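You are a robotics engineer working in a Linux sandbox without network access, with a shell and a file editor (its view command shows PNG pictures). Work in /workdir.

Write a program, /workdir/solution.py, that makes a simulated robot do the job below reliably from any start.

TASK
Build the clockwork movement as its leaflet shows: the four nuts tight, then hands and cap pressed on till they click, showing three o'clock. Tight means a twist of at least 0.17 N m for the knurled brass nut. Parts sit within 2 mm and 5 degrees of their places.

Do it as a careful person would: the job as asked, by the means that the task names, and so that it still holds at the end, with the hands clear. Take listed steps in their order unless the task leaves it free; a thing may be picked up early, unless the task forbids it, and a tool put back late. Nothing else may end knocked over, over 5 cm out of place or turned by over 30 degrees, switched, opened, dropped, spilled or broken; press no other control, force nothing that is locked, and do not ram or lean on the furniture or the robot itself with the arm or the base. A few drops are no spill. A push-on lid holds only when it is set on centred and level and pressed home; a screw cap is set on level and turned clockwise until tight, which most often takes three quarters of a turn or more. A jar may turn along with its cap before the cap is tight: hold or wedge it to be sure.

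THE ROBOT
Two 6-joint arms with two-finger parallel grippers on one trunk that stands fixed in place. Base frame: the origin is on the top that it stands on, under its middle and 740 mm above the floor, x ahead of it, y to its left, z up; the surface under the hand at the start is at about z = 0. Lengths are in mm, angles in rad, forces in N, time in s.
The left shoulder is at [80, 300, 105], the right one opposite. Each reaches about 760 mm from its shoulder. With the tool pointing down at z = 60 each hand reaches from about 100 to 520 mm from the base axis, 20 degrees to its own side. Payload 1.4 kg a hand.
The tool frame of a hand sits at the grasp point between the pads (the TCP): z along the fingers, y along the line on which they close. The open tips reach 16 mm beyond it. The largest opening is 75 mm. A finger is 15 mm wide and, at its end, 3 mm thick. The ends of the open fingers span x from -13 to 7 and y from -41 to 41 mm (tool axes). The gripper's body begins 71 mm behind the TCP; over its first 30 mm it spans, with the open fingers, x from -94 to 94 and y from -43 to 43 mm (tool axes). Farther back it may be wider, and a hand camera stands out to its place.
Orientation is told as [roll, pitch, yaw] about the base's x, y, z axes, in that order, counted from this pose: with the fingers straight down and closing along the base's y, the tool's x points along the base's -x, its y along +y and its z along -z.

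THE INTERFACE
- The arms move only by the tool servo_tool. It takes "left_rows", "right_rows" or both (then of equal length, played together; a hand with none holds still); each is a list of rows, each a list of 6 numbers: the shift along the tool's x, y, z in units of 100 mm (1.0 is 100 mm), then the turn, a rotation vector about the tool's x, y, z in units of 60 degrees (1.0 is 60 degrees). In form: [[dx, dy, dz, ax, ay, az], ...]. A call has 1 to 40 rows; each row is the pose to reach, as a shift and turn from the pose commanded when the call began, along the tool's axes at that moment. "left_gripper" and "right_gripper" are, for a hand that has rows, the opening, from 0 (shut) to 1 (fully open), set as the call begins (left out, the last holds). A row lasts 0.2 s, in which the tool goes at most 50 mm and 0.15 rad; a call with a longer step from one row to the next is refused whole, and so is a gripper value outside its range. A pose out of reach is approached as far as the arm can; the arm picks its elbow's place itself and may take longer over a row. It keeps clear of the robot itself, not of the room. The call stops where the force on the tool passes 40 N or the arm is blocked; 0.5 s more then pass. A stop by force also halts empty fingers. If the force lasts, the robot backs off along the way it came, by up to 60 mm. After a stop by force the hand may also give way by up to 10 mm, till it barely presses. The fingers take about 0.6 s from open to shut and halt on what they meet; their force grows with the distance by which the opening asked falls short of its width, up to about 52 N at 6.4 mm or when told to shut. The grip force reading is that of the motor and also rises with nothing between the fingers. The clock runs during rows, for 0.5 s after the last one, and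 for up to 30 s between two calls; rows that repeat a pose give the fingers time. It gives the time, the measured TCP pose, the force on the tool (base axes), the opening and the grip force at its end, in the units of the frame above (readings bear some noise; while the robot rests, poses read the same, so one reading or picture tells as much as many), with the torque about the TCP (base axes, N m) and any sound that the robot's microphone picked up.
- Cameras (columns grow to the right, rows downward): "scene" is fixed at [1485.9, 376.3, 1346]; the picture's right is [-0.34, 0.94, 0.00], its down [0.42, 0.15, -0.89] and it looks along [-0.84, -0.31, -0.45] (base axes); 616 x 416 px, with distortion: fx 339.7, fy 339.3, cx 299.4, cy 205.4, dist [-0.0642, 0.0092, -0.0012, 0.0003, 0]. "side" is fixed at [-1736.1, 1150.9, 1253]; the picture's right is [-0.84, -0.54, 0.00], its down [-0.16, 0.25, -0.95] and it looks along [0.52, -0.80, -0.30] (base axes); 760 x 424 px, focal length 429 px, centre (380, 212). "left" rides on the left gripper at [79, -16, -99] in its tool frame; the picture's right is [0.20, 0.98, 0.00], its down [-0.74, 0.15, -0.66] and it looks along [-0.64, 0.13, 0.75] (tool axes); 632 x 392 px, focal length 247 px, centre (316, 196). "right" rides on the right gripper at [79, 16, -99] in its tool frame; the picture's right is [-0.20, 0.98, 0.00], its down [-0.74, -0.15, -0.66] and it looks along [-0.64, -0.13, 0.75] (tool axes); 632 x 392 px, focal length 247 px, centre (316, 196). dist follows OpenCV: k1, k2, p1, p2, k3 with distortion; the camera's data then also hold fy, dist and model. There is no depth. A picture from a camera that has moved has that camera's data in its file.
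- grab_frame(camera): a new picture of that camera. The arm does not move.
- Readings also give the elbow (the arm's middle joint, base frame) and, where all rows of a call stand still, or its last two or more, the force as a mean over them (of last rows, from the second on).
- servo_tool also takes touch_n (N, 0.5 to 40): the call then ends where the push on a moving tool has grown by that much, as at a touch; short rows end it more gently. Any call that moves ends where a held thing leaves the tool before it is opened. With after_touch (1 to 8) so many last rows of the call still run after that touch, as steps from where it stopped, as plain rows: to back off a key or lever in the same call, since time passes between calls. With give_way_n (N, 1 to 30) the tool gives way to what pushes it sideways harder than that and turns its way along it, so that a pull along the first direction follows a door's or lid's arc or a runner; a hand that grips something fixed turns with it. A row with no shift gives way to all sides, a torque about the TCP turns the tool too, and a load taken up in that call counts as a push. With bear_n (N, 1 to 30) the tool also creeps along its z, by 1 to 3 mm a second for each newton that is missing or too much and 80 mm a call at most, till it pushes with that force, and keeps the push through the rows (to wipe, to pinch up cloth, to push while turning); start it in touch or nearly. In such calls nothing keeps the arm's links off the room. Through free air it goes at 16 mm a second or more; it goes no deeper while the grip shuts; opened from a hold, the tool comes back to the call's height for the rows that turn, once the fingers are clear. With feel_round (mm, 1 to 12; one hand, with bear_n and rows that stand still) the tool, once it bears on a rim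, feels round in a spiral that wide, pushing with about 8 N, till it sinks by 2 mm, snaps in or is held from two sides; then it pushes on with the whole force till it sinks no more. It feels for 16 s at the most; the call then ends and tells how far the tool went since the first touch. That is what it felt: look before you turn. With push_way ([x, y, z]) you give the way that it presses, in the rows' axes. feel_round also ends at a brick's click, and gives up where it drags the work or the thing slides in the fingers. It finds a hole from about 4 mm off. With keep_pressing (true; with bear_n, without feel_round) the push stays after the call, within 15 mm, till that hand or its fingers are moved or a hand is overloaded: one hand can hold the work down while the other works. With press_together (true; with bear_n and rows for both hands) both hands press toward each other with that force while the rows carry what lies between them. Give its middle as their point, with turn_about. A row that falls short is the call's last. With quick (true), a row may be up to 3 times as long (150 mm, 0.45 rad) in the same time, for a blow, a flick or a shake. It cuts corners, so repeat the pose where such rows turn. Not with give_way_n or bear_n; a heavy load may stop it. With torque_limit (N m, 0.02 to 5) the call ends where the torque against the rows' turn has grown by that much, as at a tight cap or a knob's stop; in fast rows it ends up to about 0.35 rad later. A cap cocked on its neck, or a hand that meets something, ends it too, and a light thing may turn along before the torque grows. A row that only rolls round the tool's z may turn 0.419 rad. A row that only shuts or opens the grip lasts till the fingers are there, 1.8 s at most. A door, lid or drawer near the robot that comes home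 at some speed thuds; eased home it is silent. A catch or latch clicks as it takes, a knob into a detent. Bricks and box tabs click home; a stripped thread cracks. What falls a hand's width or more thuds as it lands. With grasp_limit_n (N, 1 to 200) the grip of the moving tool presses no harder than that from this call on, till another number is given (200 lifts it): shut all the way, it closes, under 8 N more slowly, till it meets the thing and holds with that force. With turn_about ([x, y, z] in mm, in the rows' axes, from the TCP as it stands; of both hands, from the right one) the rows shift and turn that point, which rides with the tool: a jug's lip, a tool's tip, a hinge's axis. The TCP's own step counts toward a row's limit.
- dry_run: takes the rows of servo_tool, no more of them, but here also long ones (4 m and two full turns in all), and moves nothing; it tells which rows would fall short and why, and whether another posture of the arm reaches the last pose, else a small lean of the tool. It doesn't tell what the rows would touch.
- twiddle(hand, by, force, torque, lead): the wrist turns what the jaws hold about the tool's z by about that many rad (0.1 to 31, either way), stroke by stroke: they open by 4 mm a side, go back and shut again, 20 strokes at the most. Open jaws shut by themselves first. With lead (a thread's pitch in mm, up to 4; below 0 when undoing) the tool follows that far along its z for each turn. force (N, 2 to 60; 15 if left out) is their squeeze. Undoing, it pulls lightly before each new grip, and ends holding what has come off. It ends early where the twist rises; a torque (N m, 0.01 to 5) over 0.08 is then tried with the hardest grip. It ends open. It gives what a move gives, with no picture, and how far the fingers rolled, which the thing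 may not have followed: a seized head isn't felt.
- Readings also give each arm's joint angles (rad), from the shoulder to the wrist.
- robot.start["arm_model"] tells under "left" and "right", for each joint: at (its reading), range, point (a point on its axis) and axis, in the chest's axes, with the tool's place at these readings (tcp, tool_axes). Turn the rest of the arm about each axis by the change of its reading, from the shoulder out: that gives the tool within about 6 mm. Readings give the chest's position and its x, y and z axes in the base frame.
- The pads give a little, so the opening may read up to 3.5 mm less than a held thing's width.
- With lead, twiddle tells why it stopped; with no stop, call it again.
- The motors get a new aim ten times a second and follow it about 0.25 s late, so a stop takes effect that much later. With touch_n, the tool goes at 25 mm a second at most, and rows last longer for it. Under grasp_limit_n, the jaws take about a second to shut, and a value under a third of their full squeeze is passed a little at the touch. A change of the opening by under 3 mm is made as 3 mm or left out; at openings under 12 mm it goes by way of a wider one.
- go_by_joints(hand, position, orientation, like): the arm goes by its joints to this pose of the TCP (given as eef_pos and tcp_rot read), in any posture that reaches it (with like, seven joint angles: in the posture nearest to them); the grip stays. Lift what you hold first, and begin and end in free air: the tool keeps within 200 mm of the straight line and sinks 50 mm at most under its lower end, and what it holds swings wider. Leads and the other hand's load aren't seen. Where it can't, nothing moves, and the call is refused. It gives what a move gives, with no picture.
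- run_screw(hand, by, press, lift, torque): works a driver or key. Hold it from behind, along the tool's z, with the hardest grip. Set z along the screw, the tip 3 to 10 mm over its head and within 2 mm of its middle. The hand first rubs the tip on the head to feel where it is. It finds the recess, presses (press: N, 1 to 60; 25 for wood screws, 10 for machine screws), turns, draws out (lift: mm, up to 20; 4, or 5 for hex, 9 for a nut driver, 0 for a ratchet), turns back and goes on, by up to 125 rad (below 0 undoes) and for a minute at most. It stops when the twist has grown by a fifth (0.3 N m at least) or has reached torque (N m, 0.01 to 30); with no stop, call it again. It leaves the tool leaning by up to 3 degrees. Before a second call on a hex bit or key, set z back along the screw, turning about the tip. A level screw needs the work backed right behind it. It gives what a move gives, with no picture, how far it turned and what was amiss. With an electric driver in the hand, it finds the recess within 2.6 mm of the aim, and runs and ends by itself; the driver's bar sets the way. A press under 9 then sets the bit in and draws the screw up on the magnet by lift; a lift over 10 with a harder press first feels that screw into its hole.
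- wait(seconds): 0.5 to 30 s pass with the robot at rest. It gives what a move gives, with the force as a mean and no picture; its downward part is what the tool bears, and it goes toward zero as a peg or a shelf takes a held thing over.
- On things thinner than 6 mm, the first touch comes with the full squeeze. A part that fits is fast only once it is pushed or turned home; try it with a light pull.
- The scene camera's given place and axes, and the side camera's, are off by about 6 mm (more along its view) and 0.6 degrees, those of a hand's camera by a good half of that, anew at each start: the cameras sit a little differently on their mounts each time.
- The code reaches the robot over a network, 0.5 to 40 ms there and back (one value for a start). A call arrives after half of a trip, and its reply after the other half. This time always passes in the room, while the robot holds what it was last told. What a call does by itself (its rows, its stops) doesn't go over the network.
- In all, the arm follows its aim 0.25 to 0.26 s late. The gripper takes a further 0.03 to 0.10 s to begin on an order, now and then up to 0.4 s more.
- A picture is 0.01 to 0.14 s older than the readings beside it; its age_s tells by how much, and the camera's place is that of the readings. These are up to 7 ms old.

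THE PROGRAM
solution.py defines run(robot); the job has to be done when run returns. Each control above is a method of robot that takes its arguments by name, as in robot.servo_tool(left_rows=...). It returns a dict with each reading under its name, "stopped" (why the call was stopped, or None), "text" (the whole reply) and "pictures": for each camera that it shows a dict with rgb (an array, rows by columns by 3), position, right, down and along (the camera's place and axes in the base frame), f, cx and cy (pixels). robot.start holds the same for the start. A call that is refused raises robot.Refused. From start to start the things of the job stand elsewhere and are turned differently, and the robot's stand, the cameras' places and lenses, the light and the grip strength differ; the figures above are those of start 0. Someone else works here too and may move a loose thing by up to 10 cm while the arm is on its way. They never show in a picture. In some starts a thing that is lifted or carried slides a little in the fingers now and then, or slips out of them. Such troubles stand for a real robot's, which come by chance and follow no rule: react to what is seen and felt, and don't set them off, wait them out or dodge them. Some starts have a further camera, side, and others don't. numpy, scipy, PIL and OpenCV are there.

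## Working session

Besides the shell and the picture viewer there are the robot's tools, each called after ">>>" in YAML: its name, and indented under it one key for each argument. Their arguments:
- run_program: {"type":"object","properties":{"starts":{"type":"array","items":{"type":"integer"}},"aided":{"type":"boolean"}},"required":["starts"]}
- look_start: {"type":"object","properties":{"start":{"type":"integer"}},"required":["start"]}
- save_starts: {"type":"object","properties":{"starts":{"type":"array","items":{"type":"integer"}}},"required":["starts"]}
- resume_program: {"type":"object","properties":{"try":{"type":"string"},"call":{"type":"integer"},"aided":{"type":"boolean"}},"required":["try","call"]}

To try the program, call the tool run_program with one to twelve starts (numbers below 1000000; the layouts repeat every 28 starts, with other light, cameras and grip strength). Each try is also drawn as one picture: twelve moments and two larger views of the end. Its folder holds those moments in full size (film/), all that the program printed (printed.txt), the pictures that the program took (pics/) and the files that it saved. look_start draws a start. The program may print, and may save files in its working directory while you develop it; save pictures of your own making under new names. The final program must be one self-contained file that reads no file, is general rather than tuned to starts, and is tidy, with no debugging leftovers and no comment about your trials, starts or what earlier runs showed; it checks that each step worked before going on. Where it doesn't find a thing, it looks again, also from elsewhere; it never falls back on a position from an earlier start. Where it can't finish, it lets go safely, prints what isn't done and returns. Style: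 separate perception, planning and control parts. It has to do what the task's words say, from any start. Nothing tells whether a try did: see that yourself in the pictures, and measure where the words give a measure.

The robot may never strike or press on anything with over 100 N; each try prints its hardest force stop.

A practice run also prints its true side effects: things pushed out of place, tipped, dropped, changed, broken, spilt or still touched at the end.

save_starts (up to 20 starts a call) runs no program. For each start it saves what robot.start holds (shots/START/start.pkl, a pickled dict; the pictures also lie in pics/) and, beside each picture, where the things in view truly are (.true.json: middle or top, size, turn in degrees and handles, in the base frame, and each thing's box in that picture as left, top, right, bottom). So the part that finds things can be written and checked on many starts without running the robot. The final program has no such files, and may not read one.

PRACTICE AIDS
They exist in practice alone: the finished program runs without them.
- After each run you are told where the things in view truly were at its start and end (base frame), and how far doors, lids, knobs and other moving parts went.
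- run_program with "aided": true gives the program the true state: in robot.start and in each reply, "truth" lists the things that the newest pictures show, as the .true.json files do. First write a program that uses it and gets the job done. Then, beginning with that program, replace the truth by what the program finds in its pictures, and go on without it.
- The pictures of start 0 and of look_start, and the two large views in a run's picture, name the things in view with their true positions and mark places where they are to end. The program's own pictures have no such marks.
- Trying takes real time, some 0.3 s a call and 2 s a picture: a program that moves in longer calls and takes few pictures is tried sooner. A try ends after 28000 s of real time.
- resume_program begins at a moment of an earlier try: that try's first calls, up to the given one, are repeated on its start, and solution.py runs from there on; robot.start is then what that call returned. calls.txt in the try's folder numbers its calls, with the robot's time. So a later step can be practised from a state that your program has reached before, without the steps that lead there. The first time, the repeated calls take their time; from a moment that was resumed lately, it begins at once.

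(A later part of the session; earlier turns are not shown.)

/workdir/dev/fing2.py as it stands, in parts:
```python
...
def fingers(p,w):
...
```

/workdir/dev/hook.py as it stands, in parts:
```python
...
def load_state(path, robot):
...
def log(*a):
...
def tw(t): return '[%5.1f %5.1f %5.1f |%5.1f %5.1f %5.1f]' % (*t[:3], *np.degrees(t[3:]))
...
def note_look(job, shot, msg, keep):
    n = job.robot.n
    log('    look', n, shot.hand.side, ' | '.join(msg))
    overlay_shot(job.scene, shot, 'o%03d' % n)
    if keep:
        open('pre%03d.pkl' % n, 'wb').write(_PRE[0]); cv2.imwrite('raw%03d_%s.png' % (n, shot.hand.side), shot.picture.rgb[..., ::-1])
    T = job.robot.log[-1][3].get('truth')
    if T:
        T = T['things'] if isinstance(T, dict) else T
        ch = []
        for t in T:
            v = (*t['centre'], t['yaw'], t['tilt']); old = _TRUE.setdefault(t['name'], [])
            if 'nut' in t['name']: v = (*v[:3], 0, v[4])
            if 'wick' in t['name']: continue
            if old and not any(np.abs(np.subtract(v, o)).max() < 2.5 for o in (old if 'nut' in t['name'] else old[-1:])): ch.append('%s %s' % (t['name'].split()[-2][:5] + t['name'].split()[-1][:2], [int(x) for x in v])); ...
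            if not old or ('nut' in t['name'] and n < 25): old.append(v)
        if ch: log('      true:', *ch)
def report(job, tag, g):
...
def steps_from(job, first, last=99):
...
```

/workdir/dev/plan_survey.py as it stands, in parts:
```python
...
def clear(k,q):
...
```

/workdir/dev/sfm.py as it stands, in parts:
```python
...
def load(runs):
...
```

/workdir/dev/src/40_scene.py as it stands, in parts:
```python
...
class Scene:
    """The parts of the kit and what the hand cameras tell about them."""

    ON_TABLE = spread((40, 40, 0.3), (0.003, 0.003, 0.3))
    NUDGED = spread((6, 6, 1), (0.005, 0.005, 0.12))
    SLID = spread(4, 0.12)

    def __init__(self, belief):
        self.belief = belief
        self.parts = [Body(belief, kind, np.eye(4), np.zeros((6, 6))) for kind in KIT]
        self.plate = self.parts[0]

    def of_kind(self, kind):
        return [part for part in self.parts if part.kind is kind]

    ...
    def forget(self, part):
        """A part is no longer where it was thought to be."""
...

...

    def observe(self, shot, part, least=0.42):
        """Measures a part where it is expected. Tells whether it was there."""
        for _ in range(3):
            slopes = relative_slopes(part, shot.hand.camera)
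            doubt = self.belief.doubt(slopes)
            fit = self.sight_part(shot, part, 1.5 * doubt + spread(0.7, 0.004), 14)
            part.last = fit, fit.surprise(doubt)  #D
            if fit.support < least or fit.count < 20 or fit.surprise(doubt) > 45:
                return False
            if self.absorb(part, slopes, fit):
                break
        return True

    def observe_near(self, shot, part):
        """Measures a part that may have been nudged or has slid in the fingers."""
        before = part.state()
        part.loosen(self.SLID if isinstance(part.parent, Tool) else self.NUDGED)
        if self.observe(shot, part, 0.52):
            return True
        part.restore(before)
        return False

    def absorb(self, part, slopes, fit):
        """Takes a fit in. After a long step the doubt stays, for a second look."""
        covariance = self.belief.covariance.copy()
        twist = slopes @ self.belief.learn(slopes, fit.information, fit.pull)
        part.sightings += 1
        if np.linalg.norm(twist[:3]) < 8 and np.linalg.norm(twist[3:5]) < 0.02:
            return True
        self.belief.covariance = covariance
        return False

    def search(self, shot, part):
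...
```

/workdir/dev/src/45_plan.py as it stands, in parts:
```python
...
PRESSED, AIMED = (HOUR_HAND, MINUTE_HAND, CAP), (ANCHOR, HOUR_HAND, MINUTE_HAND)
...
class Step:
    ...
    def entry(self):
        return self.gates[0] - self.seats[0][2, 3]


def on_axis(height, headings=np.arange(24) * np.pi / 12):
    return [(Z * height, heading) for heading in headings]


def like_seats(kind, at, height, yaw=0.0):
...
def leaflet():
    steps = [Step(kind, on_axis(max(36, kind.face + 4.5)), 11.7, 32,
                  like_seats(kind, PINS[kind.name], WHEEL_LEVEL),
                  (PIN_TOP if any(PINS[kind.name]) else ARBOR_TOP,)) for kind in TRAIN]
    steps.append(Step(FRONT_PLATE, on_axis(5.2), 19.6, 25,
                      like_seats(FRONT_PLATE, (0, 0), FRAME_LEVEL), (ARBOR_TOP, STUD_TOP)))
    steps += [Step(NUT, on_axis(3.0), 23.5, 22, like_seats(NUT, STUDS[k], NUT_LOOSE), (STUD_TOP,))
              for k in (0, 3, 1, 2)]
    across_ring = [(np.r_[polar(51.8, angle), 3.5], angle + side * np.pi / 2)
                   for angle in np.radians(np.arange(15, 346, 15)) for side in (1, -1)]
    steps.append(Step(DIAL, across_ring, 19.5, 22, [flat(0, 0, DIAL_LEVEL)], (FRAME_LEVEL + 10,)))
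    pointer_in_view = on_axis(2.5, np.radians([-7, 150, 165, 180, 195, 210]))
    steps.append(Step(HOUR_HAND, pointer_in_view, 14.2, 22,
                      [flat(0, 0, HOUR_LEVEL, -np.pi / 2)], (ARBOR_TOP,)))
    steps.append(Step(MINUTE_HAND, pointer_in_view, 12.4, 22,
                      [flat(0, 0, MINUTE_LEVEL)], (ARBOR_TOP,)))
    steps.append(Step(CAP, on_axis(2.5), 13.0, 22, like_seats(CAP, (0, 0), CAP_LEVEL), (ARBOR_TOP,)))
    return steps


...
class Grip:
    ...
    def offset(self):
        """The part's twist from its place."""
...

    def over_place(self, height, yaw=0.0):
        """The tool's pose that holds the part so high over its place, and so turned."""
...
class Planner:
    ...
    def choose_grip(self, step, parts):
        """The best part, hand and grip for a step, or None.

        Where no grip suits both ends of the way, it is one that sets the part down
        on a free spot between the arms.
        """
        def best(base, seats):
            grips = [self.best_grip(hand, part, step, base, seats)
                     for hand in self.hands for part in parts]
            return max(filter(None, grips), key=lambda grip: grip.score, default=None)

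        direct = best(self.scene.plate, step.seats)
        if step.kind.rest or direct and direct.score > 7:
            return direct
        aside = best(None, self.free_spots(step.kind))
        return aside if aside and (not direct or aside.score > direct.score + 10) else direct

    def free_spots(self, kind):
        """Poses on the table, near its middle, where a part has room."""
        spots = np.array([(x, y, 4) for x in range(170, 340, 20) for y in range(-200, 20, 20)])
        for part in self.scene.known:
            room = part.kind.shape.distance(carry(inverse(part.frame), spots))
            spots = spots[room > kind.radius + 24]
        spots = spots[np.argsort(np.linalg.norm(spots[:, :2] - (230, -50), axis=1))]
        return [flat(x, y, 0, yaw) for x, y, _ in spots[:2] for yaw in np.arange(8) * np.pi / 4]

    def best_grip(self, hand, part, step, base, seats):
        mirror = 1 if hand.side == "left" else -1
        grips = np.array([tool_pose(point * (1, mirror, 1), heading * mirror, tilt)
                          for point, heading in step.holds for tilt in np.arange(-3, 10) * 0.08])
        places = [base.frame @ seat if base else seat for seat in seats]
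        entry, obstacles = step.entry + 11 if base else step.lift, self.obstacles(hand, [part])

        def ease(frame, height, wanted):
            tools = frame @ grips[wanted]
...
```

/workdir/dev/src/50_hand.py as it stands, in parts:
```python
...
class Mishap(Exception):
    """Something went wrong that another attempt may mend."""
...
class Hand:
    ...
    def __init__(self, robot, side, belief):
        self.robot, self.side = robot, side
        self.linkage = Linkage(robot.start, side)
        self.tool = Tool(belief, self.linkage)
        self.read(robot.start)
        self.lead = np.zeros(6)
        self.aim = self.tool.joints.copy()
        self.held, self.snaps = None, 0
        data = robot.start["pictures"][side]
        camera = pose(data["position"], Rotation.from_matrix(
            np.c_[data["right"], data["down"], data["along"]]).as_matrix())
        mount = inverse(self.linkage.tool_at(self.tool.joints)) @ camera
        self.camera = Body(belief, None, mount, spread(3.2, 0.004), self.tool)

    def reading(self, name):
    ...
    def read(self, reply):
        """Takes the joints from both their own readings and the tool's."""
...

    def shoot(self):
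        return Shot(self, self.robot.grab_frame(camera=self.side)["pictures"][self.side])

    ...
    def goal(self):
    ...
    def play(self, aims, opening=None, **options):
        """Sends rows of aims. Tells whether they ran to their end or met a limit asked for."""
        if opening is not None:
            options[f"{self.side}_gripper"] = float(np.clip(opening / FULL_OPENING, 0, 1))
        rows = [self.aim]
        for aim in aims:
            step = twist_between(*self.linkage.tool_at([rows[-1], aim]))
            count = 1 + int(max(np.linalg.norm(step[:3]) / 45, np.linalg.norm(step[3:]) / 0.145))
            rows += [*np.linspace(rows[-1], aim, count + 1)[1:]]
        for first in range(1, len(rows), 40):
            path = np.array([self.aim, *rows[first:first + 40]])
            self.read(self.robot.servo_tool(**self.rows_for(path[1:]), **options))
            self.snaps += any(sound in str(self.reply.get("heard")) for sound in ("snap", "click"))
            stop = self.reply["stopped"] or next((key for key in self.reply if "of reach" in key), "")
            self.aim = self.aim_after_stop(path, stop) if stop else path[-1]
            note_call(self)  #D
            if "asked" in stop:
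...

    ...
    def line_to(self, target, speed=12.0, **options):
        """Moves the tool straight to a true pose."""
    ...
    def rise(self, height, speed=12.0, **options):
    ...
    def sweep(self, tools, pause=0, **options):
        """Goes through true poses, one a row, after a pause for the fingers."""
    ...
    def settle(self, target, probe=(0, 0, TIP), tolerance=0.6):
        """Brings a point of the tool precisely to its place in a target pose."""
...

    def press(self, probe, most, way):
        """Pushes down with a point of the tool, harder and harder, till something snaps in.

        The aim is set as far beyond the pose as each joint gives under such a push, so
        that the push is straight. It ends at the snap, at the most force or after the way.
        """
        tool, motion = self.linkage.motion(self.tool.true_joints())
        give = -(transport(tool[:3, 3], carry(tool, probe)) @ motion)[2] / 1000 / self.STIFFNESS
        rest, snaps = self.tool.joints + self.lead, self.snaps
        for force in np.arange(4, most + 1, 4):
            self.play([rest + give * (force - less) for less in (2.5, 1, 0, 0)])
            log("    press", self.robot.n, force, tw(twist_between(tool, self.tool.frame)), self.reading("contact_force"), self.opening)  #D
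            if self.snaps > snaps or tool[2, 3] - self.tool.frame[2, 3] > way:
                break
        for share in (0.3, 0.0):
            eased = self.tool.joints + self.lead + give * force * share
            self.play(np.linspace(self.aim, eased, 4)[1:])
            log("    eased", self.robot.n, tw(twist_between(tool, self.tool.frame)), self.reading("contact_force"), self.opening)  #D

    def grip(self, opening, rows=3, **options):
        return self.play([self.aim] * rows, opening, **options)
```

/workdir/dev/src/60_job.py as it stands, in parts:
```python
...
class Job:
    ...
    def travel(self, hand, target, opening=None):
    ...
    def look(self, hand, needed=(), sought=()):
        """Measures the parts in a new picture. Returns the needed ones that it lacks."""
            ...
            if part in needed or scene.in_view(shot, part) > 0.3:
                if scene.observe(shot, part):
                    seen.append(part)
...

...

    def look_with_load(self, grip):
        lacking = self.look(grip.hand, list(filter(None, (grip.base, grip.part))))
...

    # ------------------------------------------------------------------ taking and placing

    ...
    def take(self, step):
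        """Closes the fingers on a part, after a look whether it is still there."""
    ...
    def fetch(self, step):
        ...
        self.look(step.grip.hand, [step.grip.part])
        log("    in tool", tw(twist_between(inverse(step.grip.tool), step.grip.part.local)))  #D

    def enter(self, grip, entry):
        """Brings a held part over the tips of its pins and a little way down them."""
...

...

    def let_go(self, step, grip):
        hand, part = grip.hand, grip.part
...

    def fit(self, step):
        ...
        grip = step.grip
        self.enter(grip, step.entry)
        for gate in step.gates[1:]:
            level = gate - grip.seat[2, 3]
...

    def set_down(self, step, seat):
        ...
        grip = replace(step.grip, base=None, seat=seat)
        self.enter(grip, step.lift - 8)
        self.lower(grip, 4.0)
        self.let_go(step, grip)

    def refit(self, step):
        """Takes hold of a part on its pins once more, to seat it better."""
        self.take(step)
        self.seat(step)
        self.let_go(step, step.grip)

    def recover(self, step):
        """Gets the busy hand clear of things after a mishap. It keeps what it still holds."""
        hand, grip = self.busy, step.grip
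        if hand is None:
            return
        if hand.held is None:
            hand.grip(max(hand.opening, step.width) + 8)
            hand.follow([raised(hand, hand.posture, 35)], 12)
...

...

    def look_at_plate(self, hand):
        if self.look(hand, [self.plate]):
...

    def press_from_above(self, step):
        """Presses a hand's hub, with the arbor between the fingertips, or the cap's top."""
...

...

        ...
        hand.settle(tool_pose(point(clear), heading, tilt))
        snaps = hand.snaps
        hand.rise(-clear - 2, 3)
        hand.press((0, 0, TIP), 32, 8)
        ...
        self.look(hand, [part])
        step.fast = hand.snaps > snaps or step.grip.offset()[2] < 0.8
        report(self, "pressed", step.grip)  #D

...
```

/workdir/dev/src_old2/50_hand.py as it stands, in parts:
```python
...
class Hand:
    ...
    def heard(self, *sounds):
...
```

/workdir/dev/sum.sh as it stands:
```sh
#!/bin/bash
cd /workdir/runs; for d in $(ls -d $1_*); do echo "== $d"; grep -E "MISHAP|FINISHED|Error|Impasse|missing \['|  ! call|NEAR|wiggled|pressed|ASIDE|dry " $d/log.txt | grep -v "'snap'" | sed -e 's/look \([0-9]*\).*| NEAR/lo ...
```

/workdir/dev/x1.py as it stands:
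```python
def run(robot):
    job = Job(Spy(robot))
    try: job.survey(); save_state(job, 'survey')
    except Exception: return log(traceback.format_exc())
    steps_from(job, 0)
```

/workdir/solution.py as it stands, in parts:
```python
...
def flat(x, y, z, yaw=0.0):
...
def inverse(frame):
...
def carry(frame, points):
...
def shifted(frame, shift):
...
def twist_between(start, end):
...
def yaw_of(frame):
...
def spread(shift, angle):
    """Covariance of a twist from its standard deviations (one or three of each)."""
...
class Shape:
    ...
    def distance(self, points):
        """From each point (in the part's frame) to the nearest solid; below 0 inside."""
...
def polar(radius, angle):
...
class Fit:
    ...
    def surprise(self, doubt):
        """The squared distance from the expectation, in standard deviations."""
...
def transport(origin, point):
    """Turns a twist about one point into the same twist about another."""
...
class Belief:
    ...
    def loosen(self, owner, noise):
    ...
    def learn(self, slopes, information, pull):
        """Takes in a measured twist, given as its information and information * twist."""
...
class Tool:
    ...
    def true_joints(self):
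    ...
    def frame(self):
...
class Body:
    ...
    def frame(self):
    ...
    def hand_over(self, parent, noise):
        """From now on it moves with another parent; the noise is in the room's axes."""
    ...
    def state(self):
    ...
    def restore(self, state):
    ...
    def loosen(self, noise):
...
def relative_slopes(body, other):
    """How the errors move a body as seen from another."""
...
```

```bash
cd /workdir/runs/026_start108; sed -n '/CKPT s3/,/CKPT s4/p;/CKPT s5/,/tighten/p' log.txt | cut -c1-220; echo ....; sed -n '/CKPT s11/,$p' log.txt | grep -v "press [0-9]\|eased" | cut -c1-230 | head -60
```

```text
CKPT s3 call 124
anchor left  room 9.0 tilt 0.32 score 14.3 [409. 206.  10.]
    travel 126 spare 1.2 [  2.2  -1.0   0.8 | -0.0  -0.2   0.1]
    look 127 left bacpla 0.56/307/3 | anc 0.63/209/1 | minwhe 0.57/194/1 | smawhe 0.53/196/2 | escwhe 0.51/112/3
    settle 129 [-0.8  0.4  1.3]
    at grip [ -1.0   0.7   3.3 | -0.1  -0.5  -0.1]
    width 11.4 [ -1.5   0.4  -0.7 | -0.1  -0.7  -0.1]
    look 134 left bacpla 0.54/309/3 | anc 0.64/170/0 | minwhe 0.55/192/0 | smawhe 0.52/195/0 | escwhe 0.53/110/3
      true: steelan [402, 203, 61, -89, 1]
    in tool [ -0.8  -0.2  -0.3 | -0.8   0.5  -2.2]
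    travel 136 spare 2.0 [ -2.4   2.7   1.3 | -0.2  -0.1  -0.0]
    look 137 left bacpla 0.56/249/3 | dia 0.80/93/2 | anc 0.71/170/1 | smawhe 0.50/68/5 | escwhe 0.46/148/1
      true: steelan [451, 66, 115, -89, 1]
    settle 140 [-0.8 -0.3 -1.3] [-0.8  0.3 -1.2] [ 0.1  0.3 -0.6]
    gate 141 t 234 [  0.9   0.3  41.4 |  0.3   0.3  -0.0] F [ 2.8 -1.9  0.6] w 11.4
    lowered 143 t 238 [  0.4   0.2  -0.9 |  0.3   0.3  -0.0] F [ 1.7 -1.1  1.3] w 11.4
    look 144 left bacpla 0.55/253/1 | dia 0.79/95/1 | anc 0.72/129/1 | smawhe 0.52/153/2 | escwhe 0.48/133/6
      true: steelan [453, 63, 50, -88, 1]
    seated 144 t 238 [  0.4   0.1  -1.1 |  0.3   0.6  -0.3] F [ 1.7 -1.1  1.3] w 11.4
    look 147 left bacpla 0.56/215/2 | dia 0.78/91/1 | anc 0.67/186/1 | smawhe 0.46/93/6 | escwhe 0.46/142/3
    released 147 t 242 [  0.1   0.1  -1.5 | -0.0   0.5   0.1] F [-0.6 -0.3  0.2] w 24.5
CKPT s4 call 147
CKPT s5 call 177
nut left  room 8.3 tilt 0.24 score 14.2 [ 217. -151.    0.]
    travel 181 spare 2.0 [  1.5   2.9   1.2 |  0.2  -0.1   0.6]
    look 182 left dia 0.66/162/12 | minhan 0.76/126/17 | nut 0.85/100/3 | nut 0.88/99/8 | nut 0.85/66/3 | nut 0.73/101/5 | cap 0.83/66/2
    settle 185 [-2.6 -1.3  1. ] [ 0.5 -0.6 -1.3]
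    at grip [  0.6  -1.0   1.0 | -0.4   0.1  -0.1]
    width 23.8 [  0.1  -0.8  -0.3 | -0.3   0.1  -0.2]
    look 190 left dia 0.60/180/6 | minhan 0.77/126/14 | houhan 0.63/80/5 | nut 0.81/33/3 | nut 0.89/58/3 | nut 0.82/55/3 | nut 0.71/101/3 | cap 0.79/67/1
      true: brassnu [221, -155, 23, 0, 2]
    in tool [ -0.6   0.3  -0.9 | -1.2   0.1  -0.1]
    travel 192 spare 2.0 [  1.2   0.2   0.5 | -0.4  -0.1  -0.5]
    look 193 left bacpla 0.48/149/7 | fropla 0.70/209/3 | dia 0.79/75/1 | anc 0.48/127/4 | smawhe 0.54/111/2 | escwhe 0.42/84/5 | !!nut 0.53/57/51 | NEAR nut True 0.81
      true: brassnu [464, 114, 105, 0, 6]
    settle 196 [-0.  -0.1 -4.4] [-1.  -0.2 -1.6] [-0.   0.4  0.4]
    gate 197 t 324 [  0.0   1.0   4.7 | -0.3  -0.6   0.1] F [ 0.7 -0.1  2.3] w 23.0
    look 199 left bacpla 0.54/143/1 | fropla 0.67/231/1 | dia 0.78/69/1 | anc 0.57/127/1 | smawhe 0.50/110/1 | escwhe 0.43/79/5 | nut 0.82/67/1
      true: brassnu [457, 116, 111, 0, 1]
    settle 204 [1.  1.  4.9] [-0.6  0.7 -2.2] [-0.6 -0.4  1.1] [-1.  -0.2 -1.6] [ 0.4 -0.1 -0.5]
    gate 205 t 337 [  0.6  -0.2   4.3 | -0.0  -0.2  -0.2] F [ 1.2 -1.6  3.2] w 23.0
    lowered 206 t 339 [  1.1  -0.2   3.8 | -0.5  -0.9  -0.2] F [ 0.1 -0.7  6. ] w 23.0
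    look 208 left bacpla 0.52/139/4 | fropla 0.68/235/0 | dia 0.80/65/1 | anc 0.58/126/3 | smawhe 0.49/115/2 | !!escwhe 0.39/76/2 | nut 0.80/66/2
      true: brassnu [458, 115, 105, 0, 1]
    wiggled 209 t 345 [  3.0  -0.4  -0.0 | -0.4  -0.4  -0.6] F [-2.4  0.3 -0.8] w 23.0
    look 210 left bacpla 0.52/134/2 | fropla 0.66/237/1 | dia 0.81/60/1 | anc 0.54/124/0 | smawhe 0.51/119/0 | !!escwhe 0.39/76/1 | nut 0.69/68/1
      true: brassnu [460, 116, 97, 0, 1]
    seated 210 t 345 [  3.0  -0.2  -0.1 | -0.0  -0.2   0.1] F [-2.4  0.3 -0.8] w 23.0
    look 213 left bacpla 0.51/111/2 | fropla 0.72/193/1 | dia 0.75/77/1 | anc 0.51/135/1 | smawhe 0.46/97/1 | escwhe 0.43/88/3 | nut 0.70/99/8
      true: brassnu [461, 116, 94, 0, 0]
    released 213 t 348 [  1.3  -0.3  -1.0 | -0.2   0.1   0.6] F [-0.3  0.3 -0.5] w 37.1
  tighten left stroke 2.80 tilt 0.16
....
CKPT s11 call 521
minute hand left  room 3.1 tilt 0.24 score 8.6 [272. -87.   0.]
    travel 523 spare 1.3 [  1.7  -0.2   1.3 | -0.1   0.5  -0.4]
    look 524 left bacpla 0.56/262/10 | fropla 0.56/140/8 | dia 0.54/84/28 | minhan 0.84/127/8 | houhan 0.68/39/6 | grewhe 0.43/72/5 | !!anc 0.00/0/0 | !!minwhe 0.31/43/2 | !!escwhe 0.00/0/0 | nut 0.54/92/1 | nut 0.57/72/6 | cap 0.
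    settle 526 [-0.4  0.  -0.3]
    at grip [ -0.4   0.4   2.0 |  0.0  -0.5   0.3]
    width 12.6 [ -0.6   0.1   0.8 | -0.1  -0.3   0.3]
    look 531 left bacpla 0.47/258/11 | fropla 0.54/135/4 | !!dia 0.53/77/46 | minhan 0.61/51/0 | !!houhan 0.00/0/0 | !!grewhe 0.41/66/2 | !!anc 0.00/0/0 | !!minwhe 0.32/67/2 | !!smawhe 0.00/0/0 | !!escwhe 0.00/0/0 | nut 0.49/92/12
      true: minutha [299, -102, 18, 0, 2]
    in tool [ -0.7  -0.1   0.7 |  2.2   0.9   6.3]
    travel 533 spare 0.6 [ -0.4   0.8   1.1 | -0.1  -0.4  -0.1]
    look 534 left bacpla 0.59/74/4 | fropla 0.46/208/3 | dia 0.77/135/3 | minhan 0.52/58/5 | houhan 0.69/108/13 | !!grewhe 0.26/37/2 | anc 0.52/75/6 | minwhe 0.43/77/1 | !!smawhe 0.37/109/3 | !!escwhe 0.25/58/19 | nut 0.58/100/1 |
      true: minutha [406, 65, 136, 0, 0]
    settle 535 [ 0.   0.5 -1. ]
    gate 536 t 1261 [  0.3   0.1   7.4 |  0.5   0.3   0.1] F [ 0.  -1.7  0.4] w 12.6
    lowered 537 t 1263 [  0.3  -0.0   2.0 |  0.1  -0.1   0.1] F [ 0.4 -1.2  2.1] w 12.6
    look 538 left bacpla 0.65/66/1 | fropla 0.50/201/5 | dia 0.73/134/3 | minhan 0.51/48/4 | houhan 0.66/81/10 | !!grewhe 0.41/80/1 | anc 0.55/54/5 | !!minwhe 0.37/84/1 | smawhe 0.48/86/0 | !!escwhe 0.35/33/2 | nut 0.64/99/2 | nut
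      true: minutha [407, 65, 107, 0, 3]
    seated 538 t 1263 [ -0.6  -0.4   2.4 | -0.5  -1.8   0.6] F [ 0.4 -1.2  2.1] w 12.6
      ! call 543 None [('heard', 'snap')]
    look 548 left bacpla 0.63/58/2 | fropla 0.49/207/4 | dia 0.75/148/1 | minhan 0.63/114/4 | houhan 0.74/94/4 | !!grewhe 0.35/57/1 | anc 0.58/67/5 | minwhe 0.43/82/1 | !!smawhe 0.40/104/1 | !!escwhe 0.28/45/3 | nut 0.63/100/1 | n
      true: minutha [407, 65, 106, 0, 0]
    travel 550 spare 1.3 [ -0.0  -1.1   0.9 | -0.2  -0.3  -0.0]
    look 551 left bacpla 0.58/73/12 | fropla 0.48/218/2 | dia 0.75/145/2 | minhan 0.62/112/2 | houhan 0.76/92/3 | !!grewhe 0.32/58/7 | anc 0.54/56/6 | !!minwhe 0.40/81/2 | smawhe 0.42/97/2 | !!escwhe 0.28/44/3 | nut 0.64/101/1 | n
    settle 555 [-0.8  0.  -2.2] [1.1 0.8 0.2] [-0.7  0.1 -1.7]
    at grip [ -0.2   0.3   0.1 |  0.2  -0.1   0.0]
    width 12.8 [ -0.4  -0.0  -0.0 |  0.0   0.1   0.0]
    lowered 558 t 1287 [  0.0   0.0   0.0 |  0.1  -1.1   6.0] F [ 0.3 -0.6  2. ] w 12.8
    look 559 left bacpla 0.55/58/4 | fropla 0.53/200/7 | dia 0.76/130/3 | minhan 0.72/43/2 | houhan 0.72/74/5 | grewhe 0.43/80/1 | anc 0.58/62/1 | !!minwhe 0.34/79/2 | smawhe 0.45/60/2 | !!escwhe 0.27/45/1 | nut 0.61/101/1 | nut 0
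    seated 559 t 1287 [  0.6   0.0  -0.6 |  0.2  -1.0   5.5] F [ 0.3 -0.6  2. ] w 12.8
    settle 565 [ 0.1 -0.7 -1.5] [ 0.5 -0.3 -1.6] [ 0.6 -0.2 -1.5] [ 0.3 -0.2 -1.5] [ 0.4 -0.  -1.4] [ 0.4 -0.1 -1.4]
    lowered 566 t 1300 [  0.6   0.3  -0.2 |  0.0  -0.2  -0.5] F [ 2.5 -1.8 -0.5] w 12.8
    look 567 left bacpla 0.65/72/6 | fropla 0.53/198/4 | dia 0.73/134/1 | minhan 0.45/49/7 | houhan 0.68/76/3 | !!grewhe 0.38/84/2 | anc 0.58/48/6 | !!minwhe 0.35/84/2 | smawhe 0.45/77/2 | !!escwhe 0.25/30/2 | nut 0.62/100/1 | nut
    seated 567 t 1300 [  1.1  -0.4  -1.4 | -1.0  -0.4   0.0] F [ 2.5 -1.8 -0.5] w 12.8
    look 579 left bacpla 0.55/40/4 | fropla 0.51/204/4 | dia 0.73/155/1 | minhan 0.70/109/7 | houhan 0.71/93/3 | !!grewhe 0.33/61/1 | anc 0.56/66/6 | !!minwhe 0.38/85/1 | smawhe 0.44/107/1 | !!escwhe 0.26/54/1 | nut 0.60/100/1
    travel 581 spare 0.8 [ -1.3   1.0   7.4 | -0.6  -0.5  -0.9]
    look 582 left bacpla 0.56/80/8 | fropla 0.48/219/7 | dia 0.77/150/3 | minhan 0.66/112/2 | houhan 0.70/93/2 | !!grewhe 0.38/59/5 | anc 0.52/62/5 | !!minwhe 0.42/82/2 | smawhe 0.48/101/2 | !!escwhe 0.27/49/32 | nut 0.63/100/3 | 
    settle 586 [-1.2  0.6  2.2] [-0.1  0.  -3.3] [-0.1 -0.2  0.2]
    at grip [  0.4   0.2  -2.1 |  0.2   0.3  -0.0]
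    width 12.8 [  0.2  -0.5  -1.7 | -0.1   0.2  -0.0]
    lowered 589 t 1326 [  1.3   0.1  -1.8 | -1.7  -1.4   6.1] F [ 1.7 -1.9  2.6] w 12.8
    look 590 left bacpla 0.56/83/3 | fropla 0.53/198/3 | dia 0.77/128/1 | minhan 0.78/35/1 | houhan 0.73/71/3 | !!grewhe 0.39/81/4 | anc 0.61/62/3 | !!minwhe 0.35/80/2 | smawhe 0.43/58/2 | !!escwhe 0.35/41/4 | nut 0.62/101/1 | nut
    seated 590 t 1326 [  1.3   0.0  -1.5 | -1.6  -1.3   5.7] F [ 1.7 -1.9  2.6] w 12.8
    settle 596 [ 1.  -0.6 -1.9] [ 0.7 -0.8 -1.8] [ 0.7 -0.8 -1.4] [ 1.1  0.1 -1.8] [ 0.9  0.  -1.5] [ 1.1  0.1 -1.4]
    lowered 597 t 1339 [  1.1  -0.1  -1.0 | -0.1  -0.3  -0.5] F [ 1.4 -0.2 -0.3] w 12.8
    look 598 left bacpla 0.65/57/6 | fropla 0.52/200/3 | dia 0.72/133/1 | !!minhan 0.31/40/3 | houhan 0.71/69/3 | !!grewhe 0.37/84/1 | anc 0.56/44/7 | !!minwhe 0.35/82/3 | smawhe 0.45/74/1 | !!escwhe 0.25/29/5 | nut 0.65/100/1 | n
    seated 598 t 1339 [ 12.6   2.1 -11.4 | -9.3  -4.3   6.1] F [ 1.4 -0.2 -0.3] w 12.8
MISHAP 599 minute hand left hand out of reach, approached as far as the arm can
CKPT m599 call 599
MISHAP 600 minute hand the arm cannot get there
CKPT m600 call 600
MISHAP 601 minute hand the arm cannot get there
CKPT m601 call 601
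      ! call 604 None [('heard', 'pop')]
    travel 604 spare 2.1 [-14.6   3.8  19.3 | -0.1   0.8  -1.6]
    look 605 left bacpla 0.48/359/6 | fropla 0.46/263/6 | dia 0.52/128/9 | minhan 0.81/44/0 | houhan 0.59/108/6 | grewhe 0.46/231/6 | minwhe 0.45/36/5 | !!smawhe 0.40/45/2 | !!escwhe 0.41/25/5 | nut 0.60/100/9 | cap 0.68/67/2
      true: minutha [275, -90, 56, 0, 10]
    settle 610 [-5.3  2.7  3.6] [-0.9 -0.1  3.1] [ 0.2 -0.5  2. ] [-0.2 -0.2  2.4] [-0.1  0.  -0.7]
    gate 611 t 1362 [  0.3   0.2   6.4 | -0.0  -0.0   0.0] F [-0.4 -0.4 -0.3] w 12.1
    lowered 612 t 1364 [  0.2   0.3  -0.7 | -0.1  -0.1  -0.0] F [ 0.5 -2.1  2. ] w 12.1
```

```bash
cd /workdir/runs/026_start108; ls -l --time-style=+%T o0*.jpg o[1-7]*.jpg | awk '{print $6,$7}' | sed -n '1~12p' | tr '\n' ' '; echo; grep -E "released|gate" log.txt | sed -n '18,60p' | cut -c1-100; python - <<'P'
import pickle,numpy as np
L=pickle.load(open('calls.pkl','rb'))
last=None
for n,name,kw,r in L:
    if 'left_tcp_rot' in r: last=r
    if name=='grab_frame' and 490<n<600:
        T={t['name']:t for t in r['truth']}
        print(n,np.degrees(last['left_tcp_rot']).round(1),[(k[:6],T[k]['yaw'],T[k]['tilt']) for k in ('short hour hand','long minute hand') if k in T])
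P
python - <<'P'
import cv2,numpy as np
ims=[cv2.imread('/workdir/runs/026_start108/o%d.jpg'%n)[60:520,400:900] for n in (531,534,538,548)]
cv2.imwrite('/tmp/a.png',np.concatenate(ims,1)[:,:])
P
```

```text
04:11:51 o003.jpg 04:12:50 o037.jpg 04:14:34 o097.jpg 04:16:29 o160.jpg 04:18:29 o216.jpg 04:29:33 o348.jpg 04:40:33 o462.jpg 04:43:05 o531.jpg 04:48:10 o615.jpg 04:50:03 o687.jpg 
    gate 346 t 765 [  1.9   0.3   0.9 |  0.3  -0.2  -0.0] F [ 1.1  1.8 -0.1] w 23.6
    released 351 t 770 [  0.4   0.5   0.2 | -0.2  -0.7  -0.5] F [-0.4 -0.4 -1.2] w 36.6
    gate 420 t 977 [  1.1  -0.5  -0.7 | -0.1  -0.1   0.0] F [-0.4 -0.9  0.5] w 23.5
    released 425 t 982 [  0.5  -0.1  -0.5 |  0.5  -0.8   0.8] F [-1.   0.5 -1.1] w 36.6
    gate 483 t 1181 [  0.7  -0.2   1.1 |  0.2  -0.2  -0.0] F [ 0.8  1.3 -0.6] w 19.0
    released 488 t 1186 [ -0.1  -0.1   0.4 |  0.0   0.2   0.1] F [-0.8 -0.2 -0.9] w 33.0
    gate 508 t 1222 [  0.5  -0.1  18.2 |  0.0   0.0  -0.2] F [ 1.2 -2.   0.7] w 14.5
    released 521 t 1237 [ -0.0  -0.8  -0.9 | -0.9   0.7   1.5] F [-1.2 -0.2 -0.7] w 27.4
    gate 536 t 1261 [  0.3   0.1   7.4 |  0.5   0.3   0.1] F [ 0.  -1.7  0.4] w 12.6
    released 548 t 1275 [ -0.4  -0.3   0.6 | -0.2  -1.0   5.9] F [-0.7  1.2 -0.2] w 25.7
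    released 579 t 1315 [  1.4  -0.0  -1.7 | -1.9  -1.2   5.9] F [ 0.5 -0.2  0.3] w 25.7
    gate 611 t 1362 [  0.3   0.2   6.4 | -0.0  -0.0   0.0] F [-0.4 -0.4 -0.3] w 12.1
    released 615 t 1367 [ -0.9   1.1  -1.0 |  0.0  -0.6   0.0] F [-0.1  0.  -0.8] w 25.0
    gate 635 t 1401 [  0.5   0.2   6.8 |  0.3  -0.0  -0.0] F [1.1 0.6 0.2] w 12.6
    released 639 t 1406 [ -0.3  -0.4  -0.5 |  0.3  -0.2   0.3] F [-0.5 -0.2 -0.1] w 25.7
    gate 658 t 1430 [  0.8  -0.1   7.3 |  0.1  -0.1  -0.2] F [-0.9  0.1  0.8] w 12.8
    released 662 t 1435 [ -1.0  -2.0  -1.4 |  0.2  -0.0  -0.5] F [-0.4 -0.2 -0.9] w 25.7
    gate 685 t 1474 [ -0.6   0.4  15.2 | -0.5  -0.7  -0.0] F [ 0.4 -0.3  4.7] w 12.6
    gate 692 t 1485 [ -0.1   0.5  14.5 | -0.1   0.1  -0.0] F [ 0.2 -0.6  2.4] w 12.4
    released 708 t 1508 [  2.1  -0.1  -1.0 | -0.1   2.3   0.4] F [-1.9  2.4 -1.8] w 25.3
    gate 748 t 1569 [  0.6   0.3   1.1 |  0.0   0.1   0.3] F [ 1.5 -1.5  2. ] w 12.8
    released 760 t 1583 [  0.6  -0.4   0.2 | -1.7  -2.1  -0.6] F [-1.5  1.  -1.2] w 25.7
493 [ -0.2 -19.4 -95.3] [('short ', -90.0, 0), ('long m', -116.0, 1)]
500 [  0.8 -20.7 -95.9] [('short ', -87.0, 1), ('long m', -116.0, 1)]
503 [  0.3 -19.6 -97.2] [('short ', -88.0, 1), ('long m', -116.0, 1)]
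511 [  0.3 -20.  -97.4] [('short ', -88.0, 1)]
521 [  0.3 -20.5 -98.3] [('short ', -87.0, 0)]
524 [ -2.4 -13.8 -30.4] [('short ', -87.0, 0), ('long m', -116.0, 1)]
531 [ -1.7 -14.  -29.8] [('short ', -87.0, 0), ('long m', -116.0, 2)]
534 [ -1.5 -15.6   3.9] [('short ', -87.0, 0), ('long m', -83.0, 0)]
538 [  0.6 -13.2   2.8] [('short ', -87.0, 0), ('long m', -83.0, 3)]
548 [  0.4 -13.    3.2] [('short ', -87.0, 0), ('long m', -83.0, 0)]
551 [  0.5 -12.4   8.1] [('short ', -87.0, 0), ('long m', -83.0, 0)]
559 [  1.1 -12.3   8. ] [('short ', -87.0, 0), ('long m', -83.0, 0)]
567 [  1.1 -11.6   2. ] [('short ', -87.0, 0), ('long m', -83.0, 0)]
579 [ -0.3 -12.4   0.7] [('short ', -87.0, 0), ('long m', -83.0, 0)]
582 [ -0.9 -12.4   7.2] [('short ', -87.0, 0), ('long m', -83.0, 0)]
590 [  0.  -12.    8.2] [('short ', -87.0, 0), ('long m', -83.0, 0)]
598 [  1.7 -11.2   1.7] [('short ', -87.0, 0), ('long m', -83.0, 0)]
```

View /tmp/a.png

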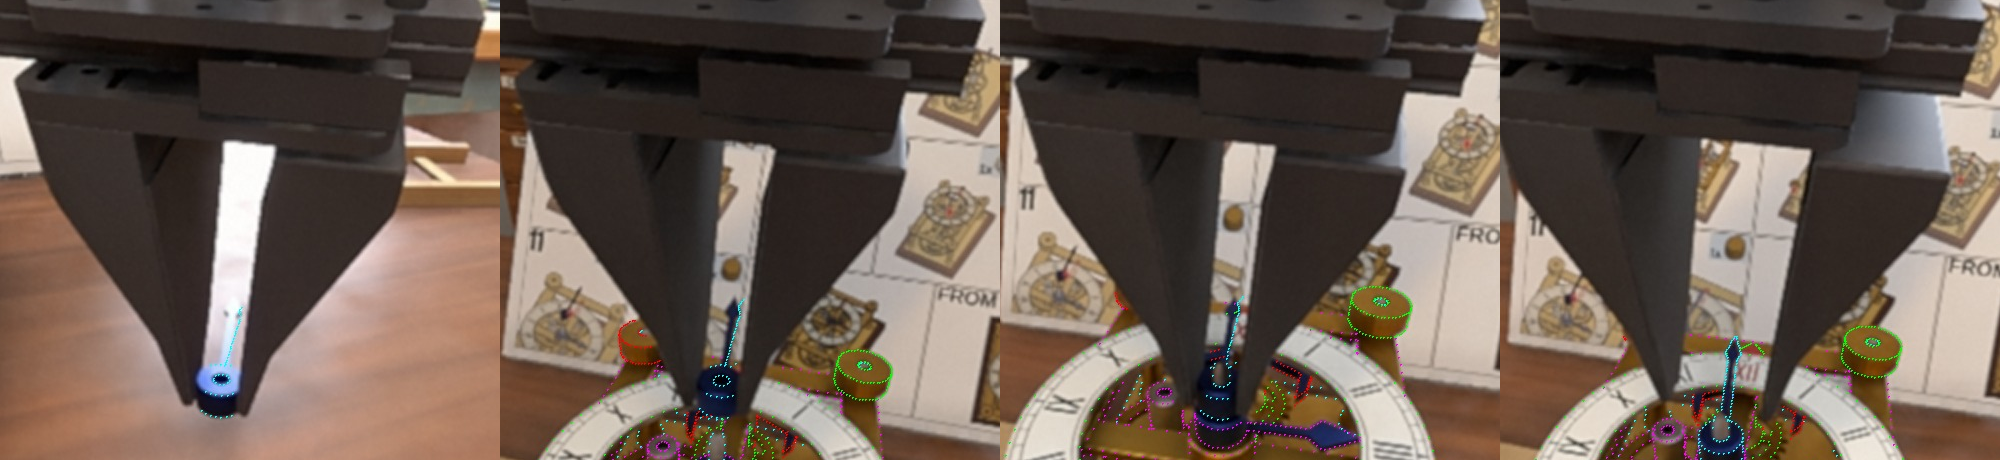

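```bash
cd /workdir/dev; python - <<'P'
def sub(path, old, new, cnt=1):
    s=open(path).read(); assert s.count(old)>=1, (path, old); open(path,'w').write(s.replace(old,new,cnt))
def between_(path, a, b, new):
    s=open(path).read(); i=s.index(a); j=s.index(b,i); open(path,'w').write(s[:i]+new+s[j:])
# ---- scene
S='src/40_scene.py'
sub(S,'    SLID = spread(4, 0.12)\n','    SLID = spread((4, 0.8, 4), (0.03, 0.15, 0.1))    # in the tool\'s axes\n')
sub(S,'def observe(self, shot, part, least=0.42):','def observe(self, shot, part, least=0.42, most_surprise=45):')
sub(S,'fit.surprise(doubt) > 45:','fit.surprise(doubt) > most_surprise:')
between_(S,'    def observe_near','    def absorb','''    def observe_near(self, shot, part):
        """Measures a part that may have been nudged or has slid in the fingers."""
        before = part.state()
        if isinstance(part.parent, Tool):
            self.belief.loosen(part, self.SLID)
        else:
            part.loosen(self.NUDGED)
        if self.observe(shot, part, 0.5, 25):
            return True
        part.restore(before)
        return False

    def feel(self, part, base, height):
        """Takes in that a held part has met the base's pins, and so is this much higher."""
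        self.belief.loosen(part, self.SLID / 8)
        information = np.diag([0, 0, 1.0, 0, 0, 0])
        self.belief.learn(relative_slopes(part, base), information, information[2] * height)

''')
# ---- plan
P='src/45_plan.py'
sub(P,'np.radians([-7, 150, 165, 180, 195, 210])','np.radians([-20, -7, 6, *range(135, 226, 15)])')
sub(P,'''        return self.gates[0] - self.seats[0][2, 3]
''','''        return self.gates[0] - self.seats[0][2, 3]

    @property
    def slack(self):
        """How high over its place the part may stay when it is only set on."""
        return 5.0 if self.kind in PRESSED else 2.0
''')
sub(P,'self.free_spots(step.kind))','self.free_spots(step))')
between_(P,'    def free_spots','    def best_grip','''    def free_spots(self, step):
        """Poses on the table, near its middle, where the part of a step has room."""
        spots = np.array([(x, y, 4) for x in range(170, 340, 20) for y in range(-200, 20, 20)])
        for part in self.scene.known:
            room = part.kind.shape.distance(carry(inverse(part.frame), spots))
            spots = spots[room > step.kind.radius + 24]
        spots = spots[np.argsort(np.linalg.norm(spots[:, :2] - (230, -50), axis=1))]
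        yaws = [yaw_of(self.scene.plate.frame @ seat) for seat in step.seats]
        return [flat(x, y, 0, yaw + more) for x, y, _ in spots[:2] for yaw in yaws
                for more in ((-0.6, 0, 0.6) if len(yaws) == 1 else (0,))]

''')
# ---- hand
H='src/50_hand.py'
sub(H,'self.held, self.snaps = None, 0','self.held, self.sounds = None, []')
sub(H,'''            self.snaps += any(sound in str(self.reply.get("heard")) for sound in ("snap", "click"))
''','''            if self.reply.get("heard"):
                self.sounds.append(str(self.reply["heard"]))
''')
sub(H,'''    def shoot(self):''','''    def heard(self, *words):
        """Whether such a sound has come since the sounds were last cleared."""
        return any(word in sound for word in words for sound in self.sounds)

    def shoot(self):''')
between_(H,'    def press(self','    def grip(self','''    def press(self, probe, most, way):
        """Pushes down with a point of the tool, harder and harder, till something snaps in.

        The aim is set as far beyond the pose as each joint gives under such a push, so
        that the push is straight. It also ends at the most force (below 0: a pull) or
        after so much way.
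        """
        tool, motion = self.linkage.motion(self.tool.true_joints())
        down = -(transport(tool[:3, 3], carry(tool, probe)) @ motion)[2]
        give = np.sign(most) * down / 1000 / self.STIFFNESS
        rest, count = self.tool.joints + self.lead, len(self.sounds)
        for force in np.arange(4, abs(most) + 1, 4):
            self.play([rest + give * (force - less) for less in (2.5, 1, 0, 0)])
            log("    push", self.robot.n, force, tw(twist_between(tool, self.tool.frame)), self.reading("contact_force"), self.opening)  #D
            if len(self.sounds) > count or abs(tool[2, 3] - self.tool.frame[2, 3]) > way:
                break
        for share in (0.3, 0.0):
            eased = self.tool.joints + self.lead + give * force * share
            self.play(np.linspace(self.aim, eased, 4)[1:])

''')
# ---- job
J='src/60_job.py'
sub(J,'                if scene.observe(shot, part):','                if scene.observe(shot, part, most_surprise=16 if part is hand.held else 45):')
between_(J,'    def enter(self','    def let_go','''    def stir(self, grip, level, reach):
        """Circles and rocks a part that bears on something, so that it may find its hole."""
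        hand, yaw = grip.hand, 2 * reach / max(grip.part.kind.radius, 30)
        hand.sweep([shifted(grip.over_place(max(level - 5, -4), yaw * np.sin(2 * phase)),
                            np.r_[polar(reach, phase), 0]) for phase in np.linspace(0, 2 * np.pi, 25)])
        hand.line_to(shifted(hand.tool.frame, -4 * Z), 3)
        report(self, "stirred", grip)  #D

    def enter(self, grip, entry, slack):
        """Brings a held part over the tips of its pins and a little way down them."""
        hand, passed = grip.hand, max(entry - 5, slack)
        self.travel(hand, grip.over_place(entry + 12))
        for reach in (0, 0, 1.5, 2.5, 3.5):
            self.look_with_load(grip)
            hand.settle(grip.over_place(entry + 4), grip.part.local[:3, 3])
            hand.rise(-13, 3)
            report(self, "gate", grip)  #D
            if reach and grip.offset()[2] > passed:
                self.stir(grip, grip.offset()[2], reach)
            if grip.offset()[2] <= passed:
                return
            if grip.base and abs(entry - grip.offset()[2]) < 6:
                self.scene.feel(grip.part, grip.base, entry - grip.offset()[2])
            hand.rise(14)
        raise Mishap("it does not go on its pin")

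    def lower(self, grip, slack):
        """Slides a held part down to its place, stirring it where it sticks."""
        hand = grip.hand
        for reach in (1.0, 2.0, 3.5, None):
            if grip.offset()[2] > 8:
                hand.rise(4 - grip.offset()[2], 5, touch_n=10)
            hand.line_to(shifted(hand.goal, Z * (max(-grip.offset()[2] - 4, -8)
                                                 + hand.tool.frame[2, 3] - hand.goal[2, 3])), 3)
            report(self, "lowered", grip)  #D
            if grip.offset()[2] < slack:
                return
            if reach:
                hand.line_to(grip.over_place(grip.offset()[2] + 3), 4)
                self.look_with_load(grip)
                self.stir(grip, grip.offset()[2] - 3, reach)
        raise Mishap("it sticks on its way down")

    def look_at_pointer(self, grip):
        """Opens the fingers, which hide a hand's pointer, for a look at how it is turned."""
        hand, part, width = grip.hand, grip.part, grip.hand.opening
        hand.line_to(hand.tool.frame, 3)
        part.hand_over(grip.base, spread(0.5, (0.01, 0.01, 0.12)))
        hand.held = None
        hand.grip(40)
        self.look_at_plate(hand, part)
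        hand.grip(0)
        if abs(hand.opening - width) > 2:
            raise Mishap("the fingers did not close on it again")
        part.hand_over(hand.tool, spread(0.3, 0.005))
        hand.held = part

    def seat(self, step):
        """Takes a part down its pins, rightly turned, and presses it on if it is to click."""
        grip, hand = step.grip, step.grip.hand
        hand.sounds.clear()
        for tries_left in (3, 2, 1, 0):
            self.lower(grip, step.slack)
            if step.kind in AIMED and step.kind in PRESSED:
                self.look_at_pointer(grip)
            else:
                self.look_with_load(grip)
            report(self, "seated", grip)  #D
            height, yaw = grip.offset()[[2, 5]]
            true = height < step.slack + 0.5 and (step.kind not in AIMED or abs(yaw) < 0.025)
            if true or not tries_left or hand.heard("snap", "click"):
                break
            hand.settle(grip.over_place(height + 2), grip.part.local[:3, 3], 1.5)
        if step.kind in PRESSED:
            if not hand.heard("snap", "click"):
                hand.press(grip.part.local[:3, 3], 28, 6)
            step.fast = hand.heard("snap", "click")

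''')
sub(J,'        self.enter(grip, step.entry)\n','        self.enter(grip, step.entry, step.slack)\n')
sub(J,'        self.enter(grip, step.lift - 8)\n','        self.enter(grip, step.lift - 8, 4.0)\n')
between_(J,'    def refit','    def recover','''    def refit(self, step):
        """Takes hold of a part on its pins once more. One that has clicked is pulled off."""
        grip = step.grip
        self.take(step)
        if step.fast:
            step.fast = False
            grip.hand.press(grip.part.local[:3, 3], -32, 5)
            grip.hand.line_to(grip.over_place(step.entry + 12), 4)
        else:
            self.seat(step)
            self.let_go(step, grip)

''')
between_(J,'    def look_at_plate','    def press_from_above','')
between_(J,'    def look_with_load','    # ------------------------------------------------------------------ taking','''    def look_at_plate(self, hand, *parts):
        if self.plate in self.look(hand, [self.plate, *parts]):
            self.scene.forget(self.plate)
            raise Mishap("the back plate is not where it was")

    def look_with_load(self, grip):
        if grip.base:
            self.look_at_plate(grip.hand, grip.part)
        else:
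            self.look(grip.hand, [grip.part])

''')
sub(J,'        snaps = hand.snaps\n        hand.rise(-clear','        hand.sounds.clear()\n        hand.rise(-clear')
sub(J,'step.fast = hand.snaps > snaps or step','step.fast = hand.heard("snap", "click") or step')
# ---- hook
K='hook.py'
sub(K,"if 'nut' in t['name']: v =","if 'brass nut' in t['name']: v =")
sub(K,"(old if 'nut' in t['name'] else","(old if 'brass nut' in t['name'] else")
sub(K,"('nut' in t['name'] and n < 25)","('brass nut' in t['name'] and n < 30)")
sub(K,"    log('    look', n, shot.hand.side, ' | '.join(msg))\n","""    held = shot.hand.held
    if held is not None:
        g = [s.grip for s in job.steps if s.grip and s.grip.part is held][-1]
        msg = ['held ' + tw(twist_between(inverse(g.tool), held.local))] + msg
    log('    look', n, shot.hand.side, '|'.join(msg))
""")
sub(J,'''        log("    in tool", tw(twist_between(inverse(step.grip.tool), step.grip.part.local)))  #D\n''','')
sub('sum.sh','wiggled','stirred')
P
./mk.sh hook.py x1.py; python -m pyflakes ../solution.py | head; python -c "import ast;ast.parse(open('/workdir/solution.py').read())"; cat > x2.py <<'P'
def run(robot):
    job = load_state('/workdir/runs/026_start108/ck_s10.pkl', robot)
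    for h in job.hands: h.sounds = []
    for a, b in zip(job.steps[11:], leaflet()[11:]): a.holds = b.holds
    steps_from(job, 11)
P
grep "CKPT s10" ../runs/026_start108/log.txt; ./mk.sh hook.py x1.py
```

```text
CKPT s10 call 488
python3.13: No module named pyflakes
```

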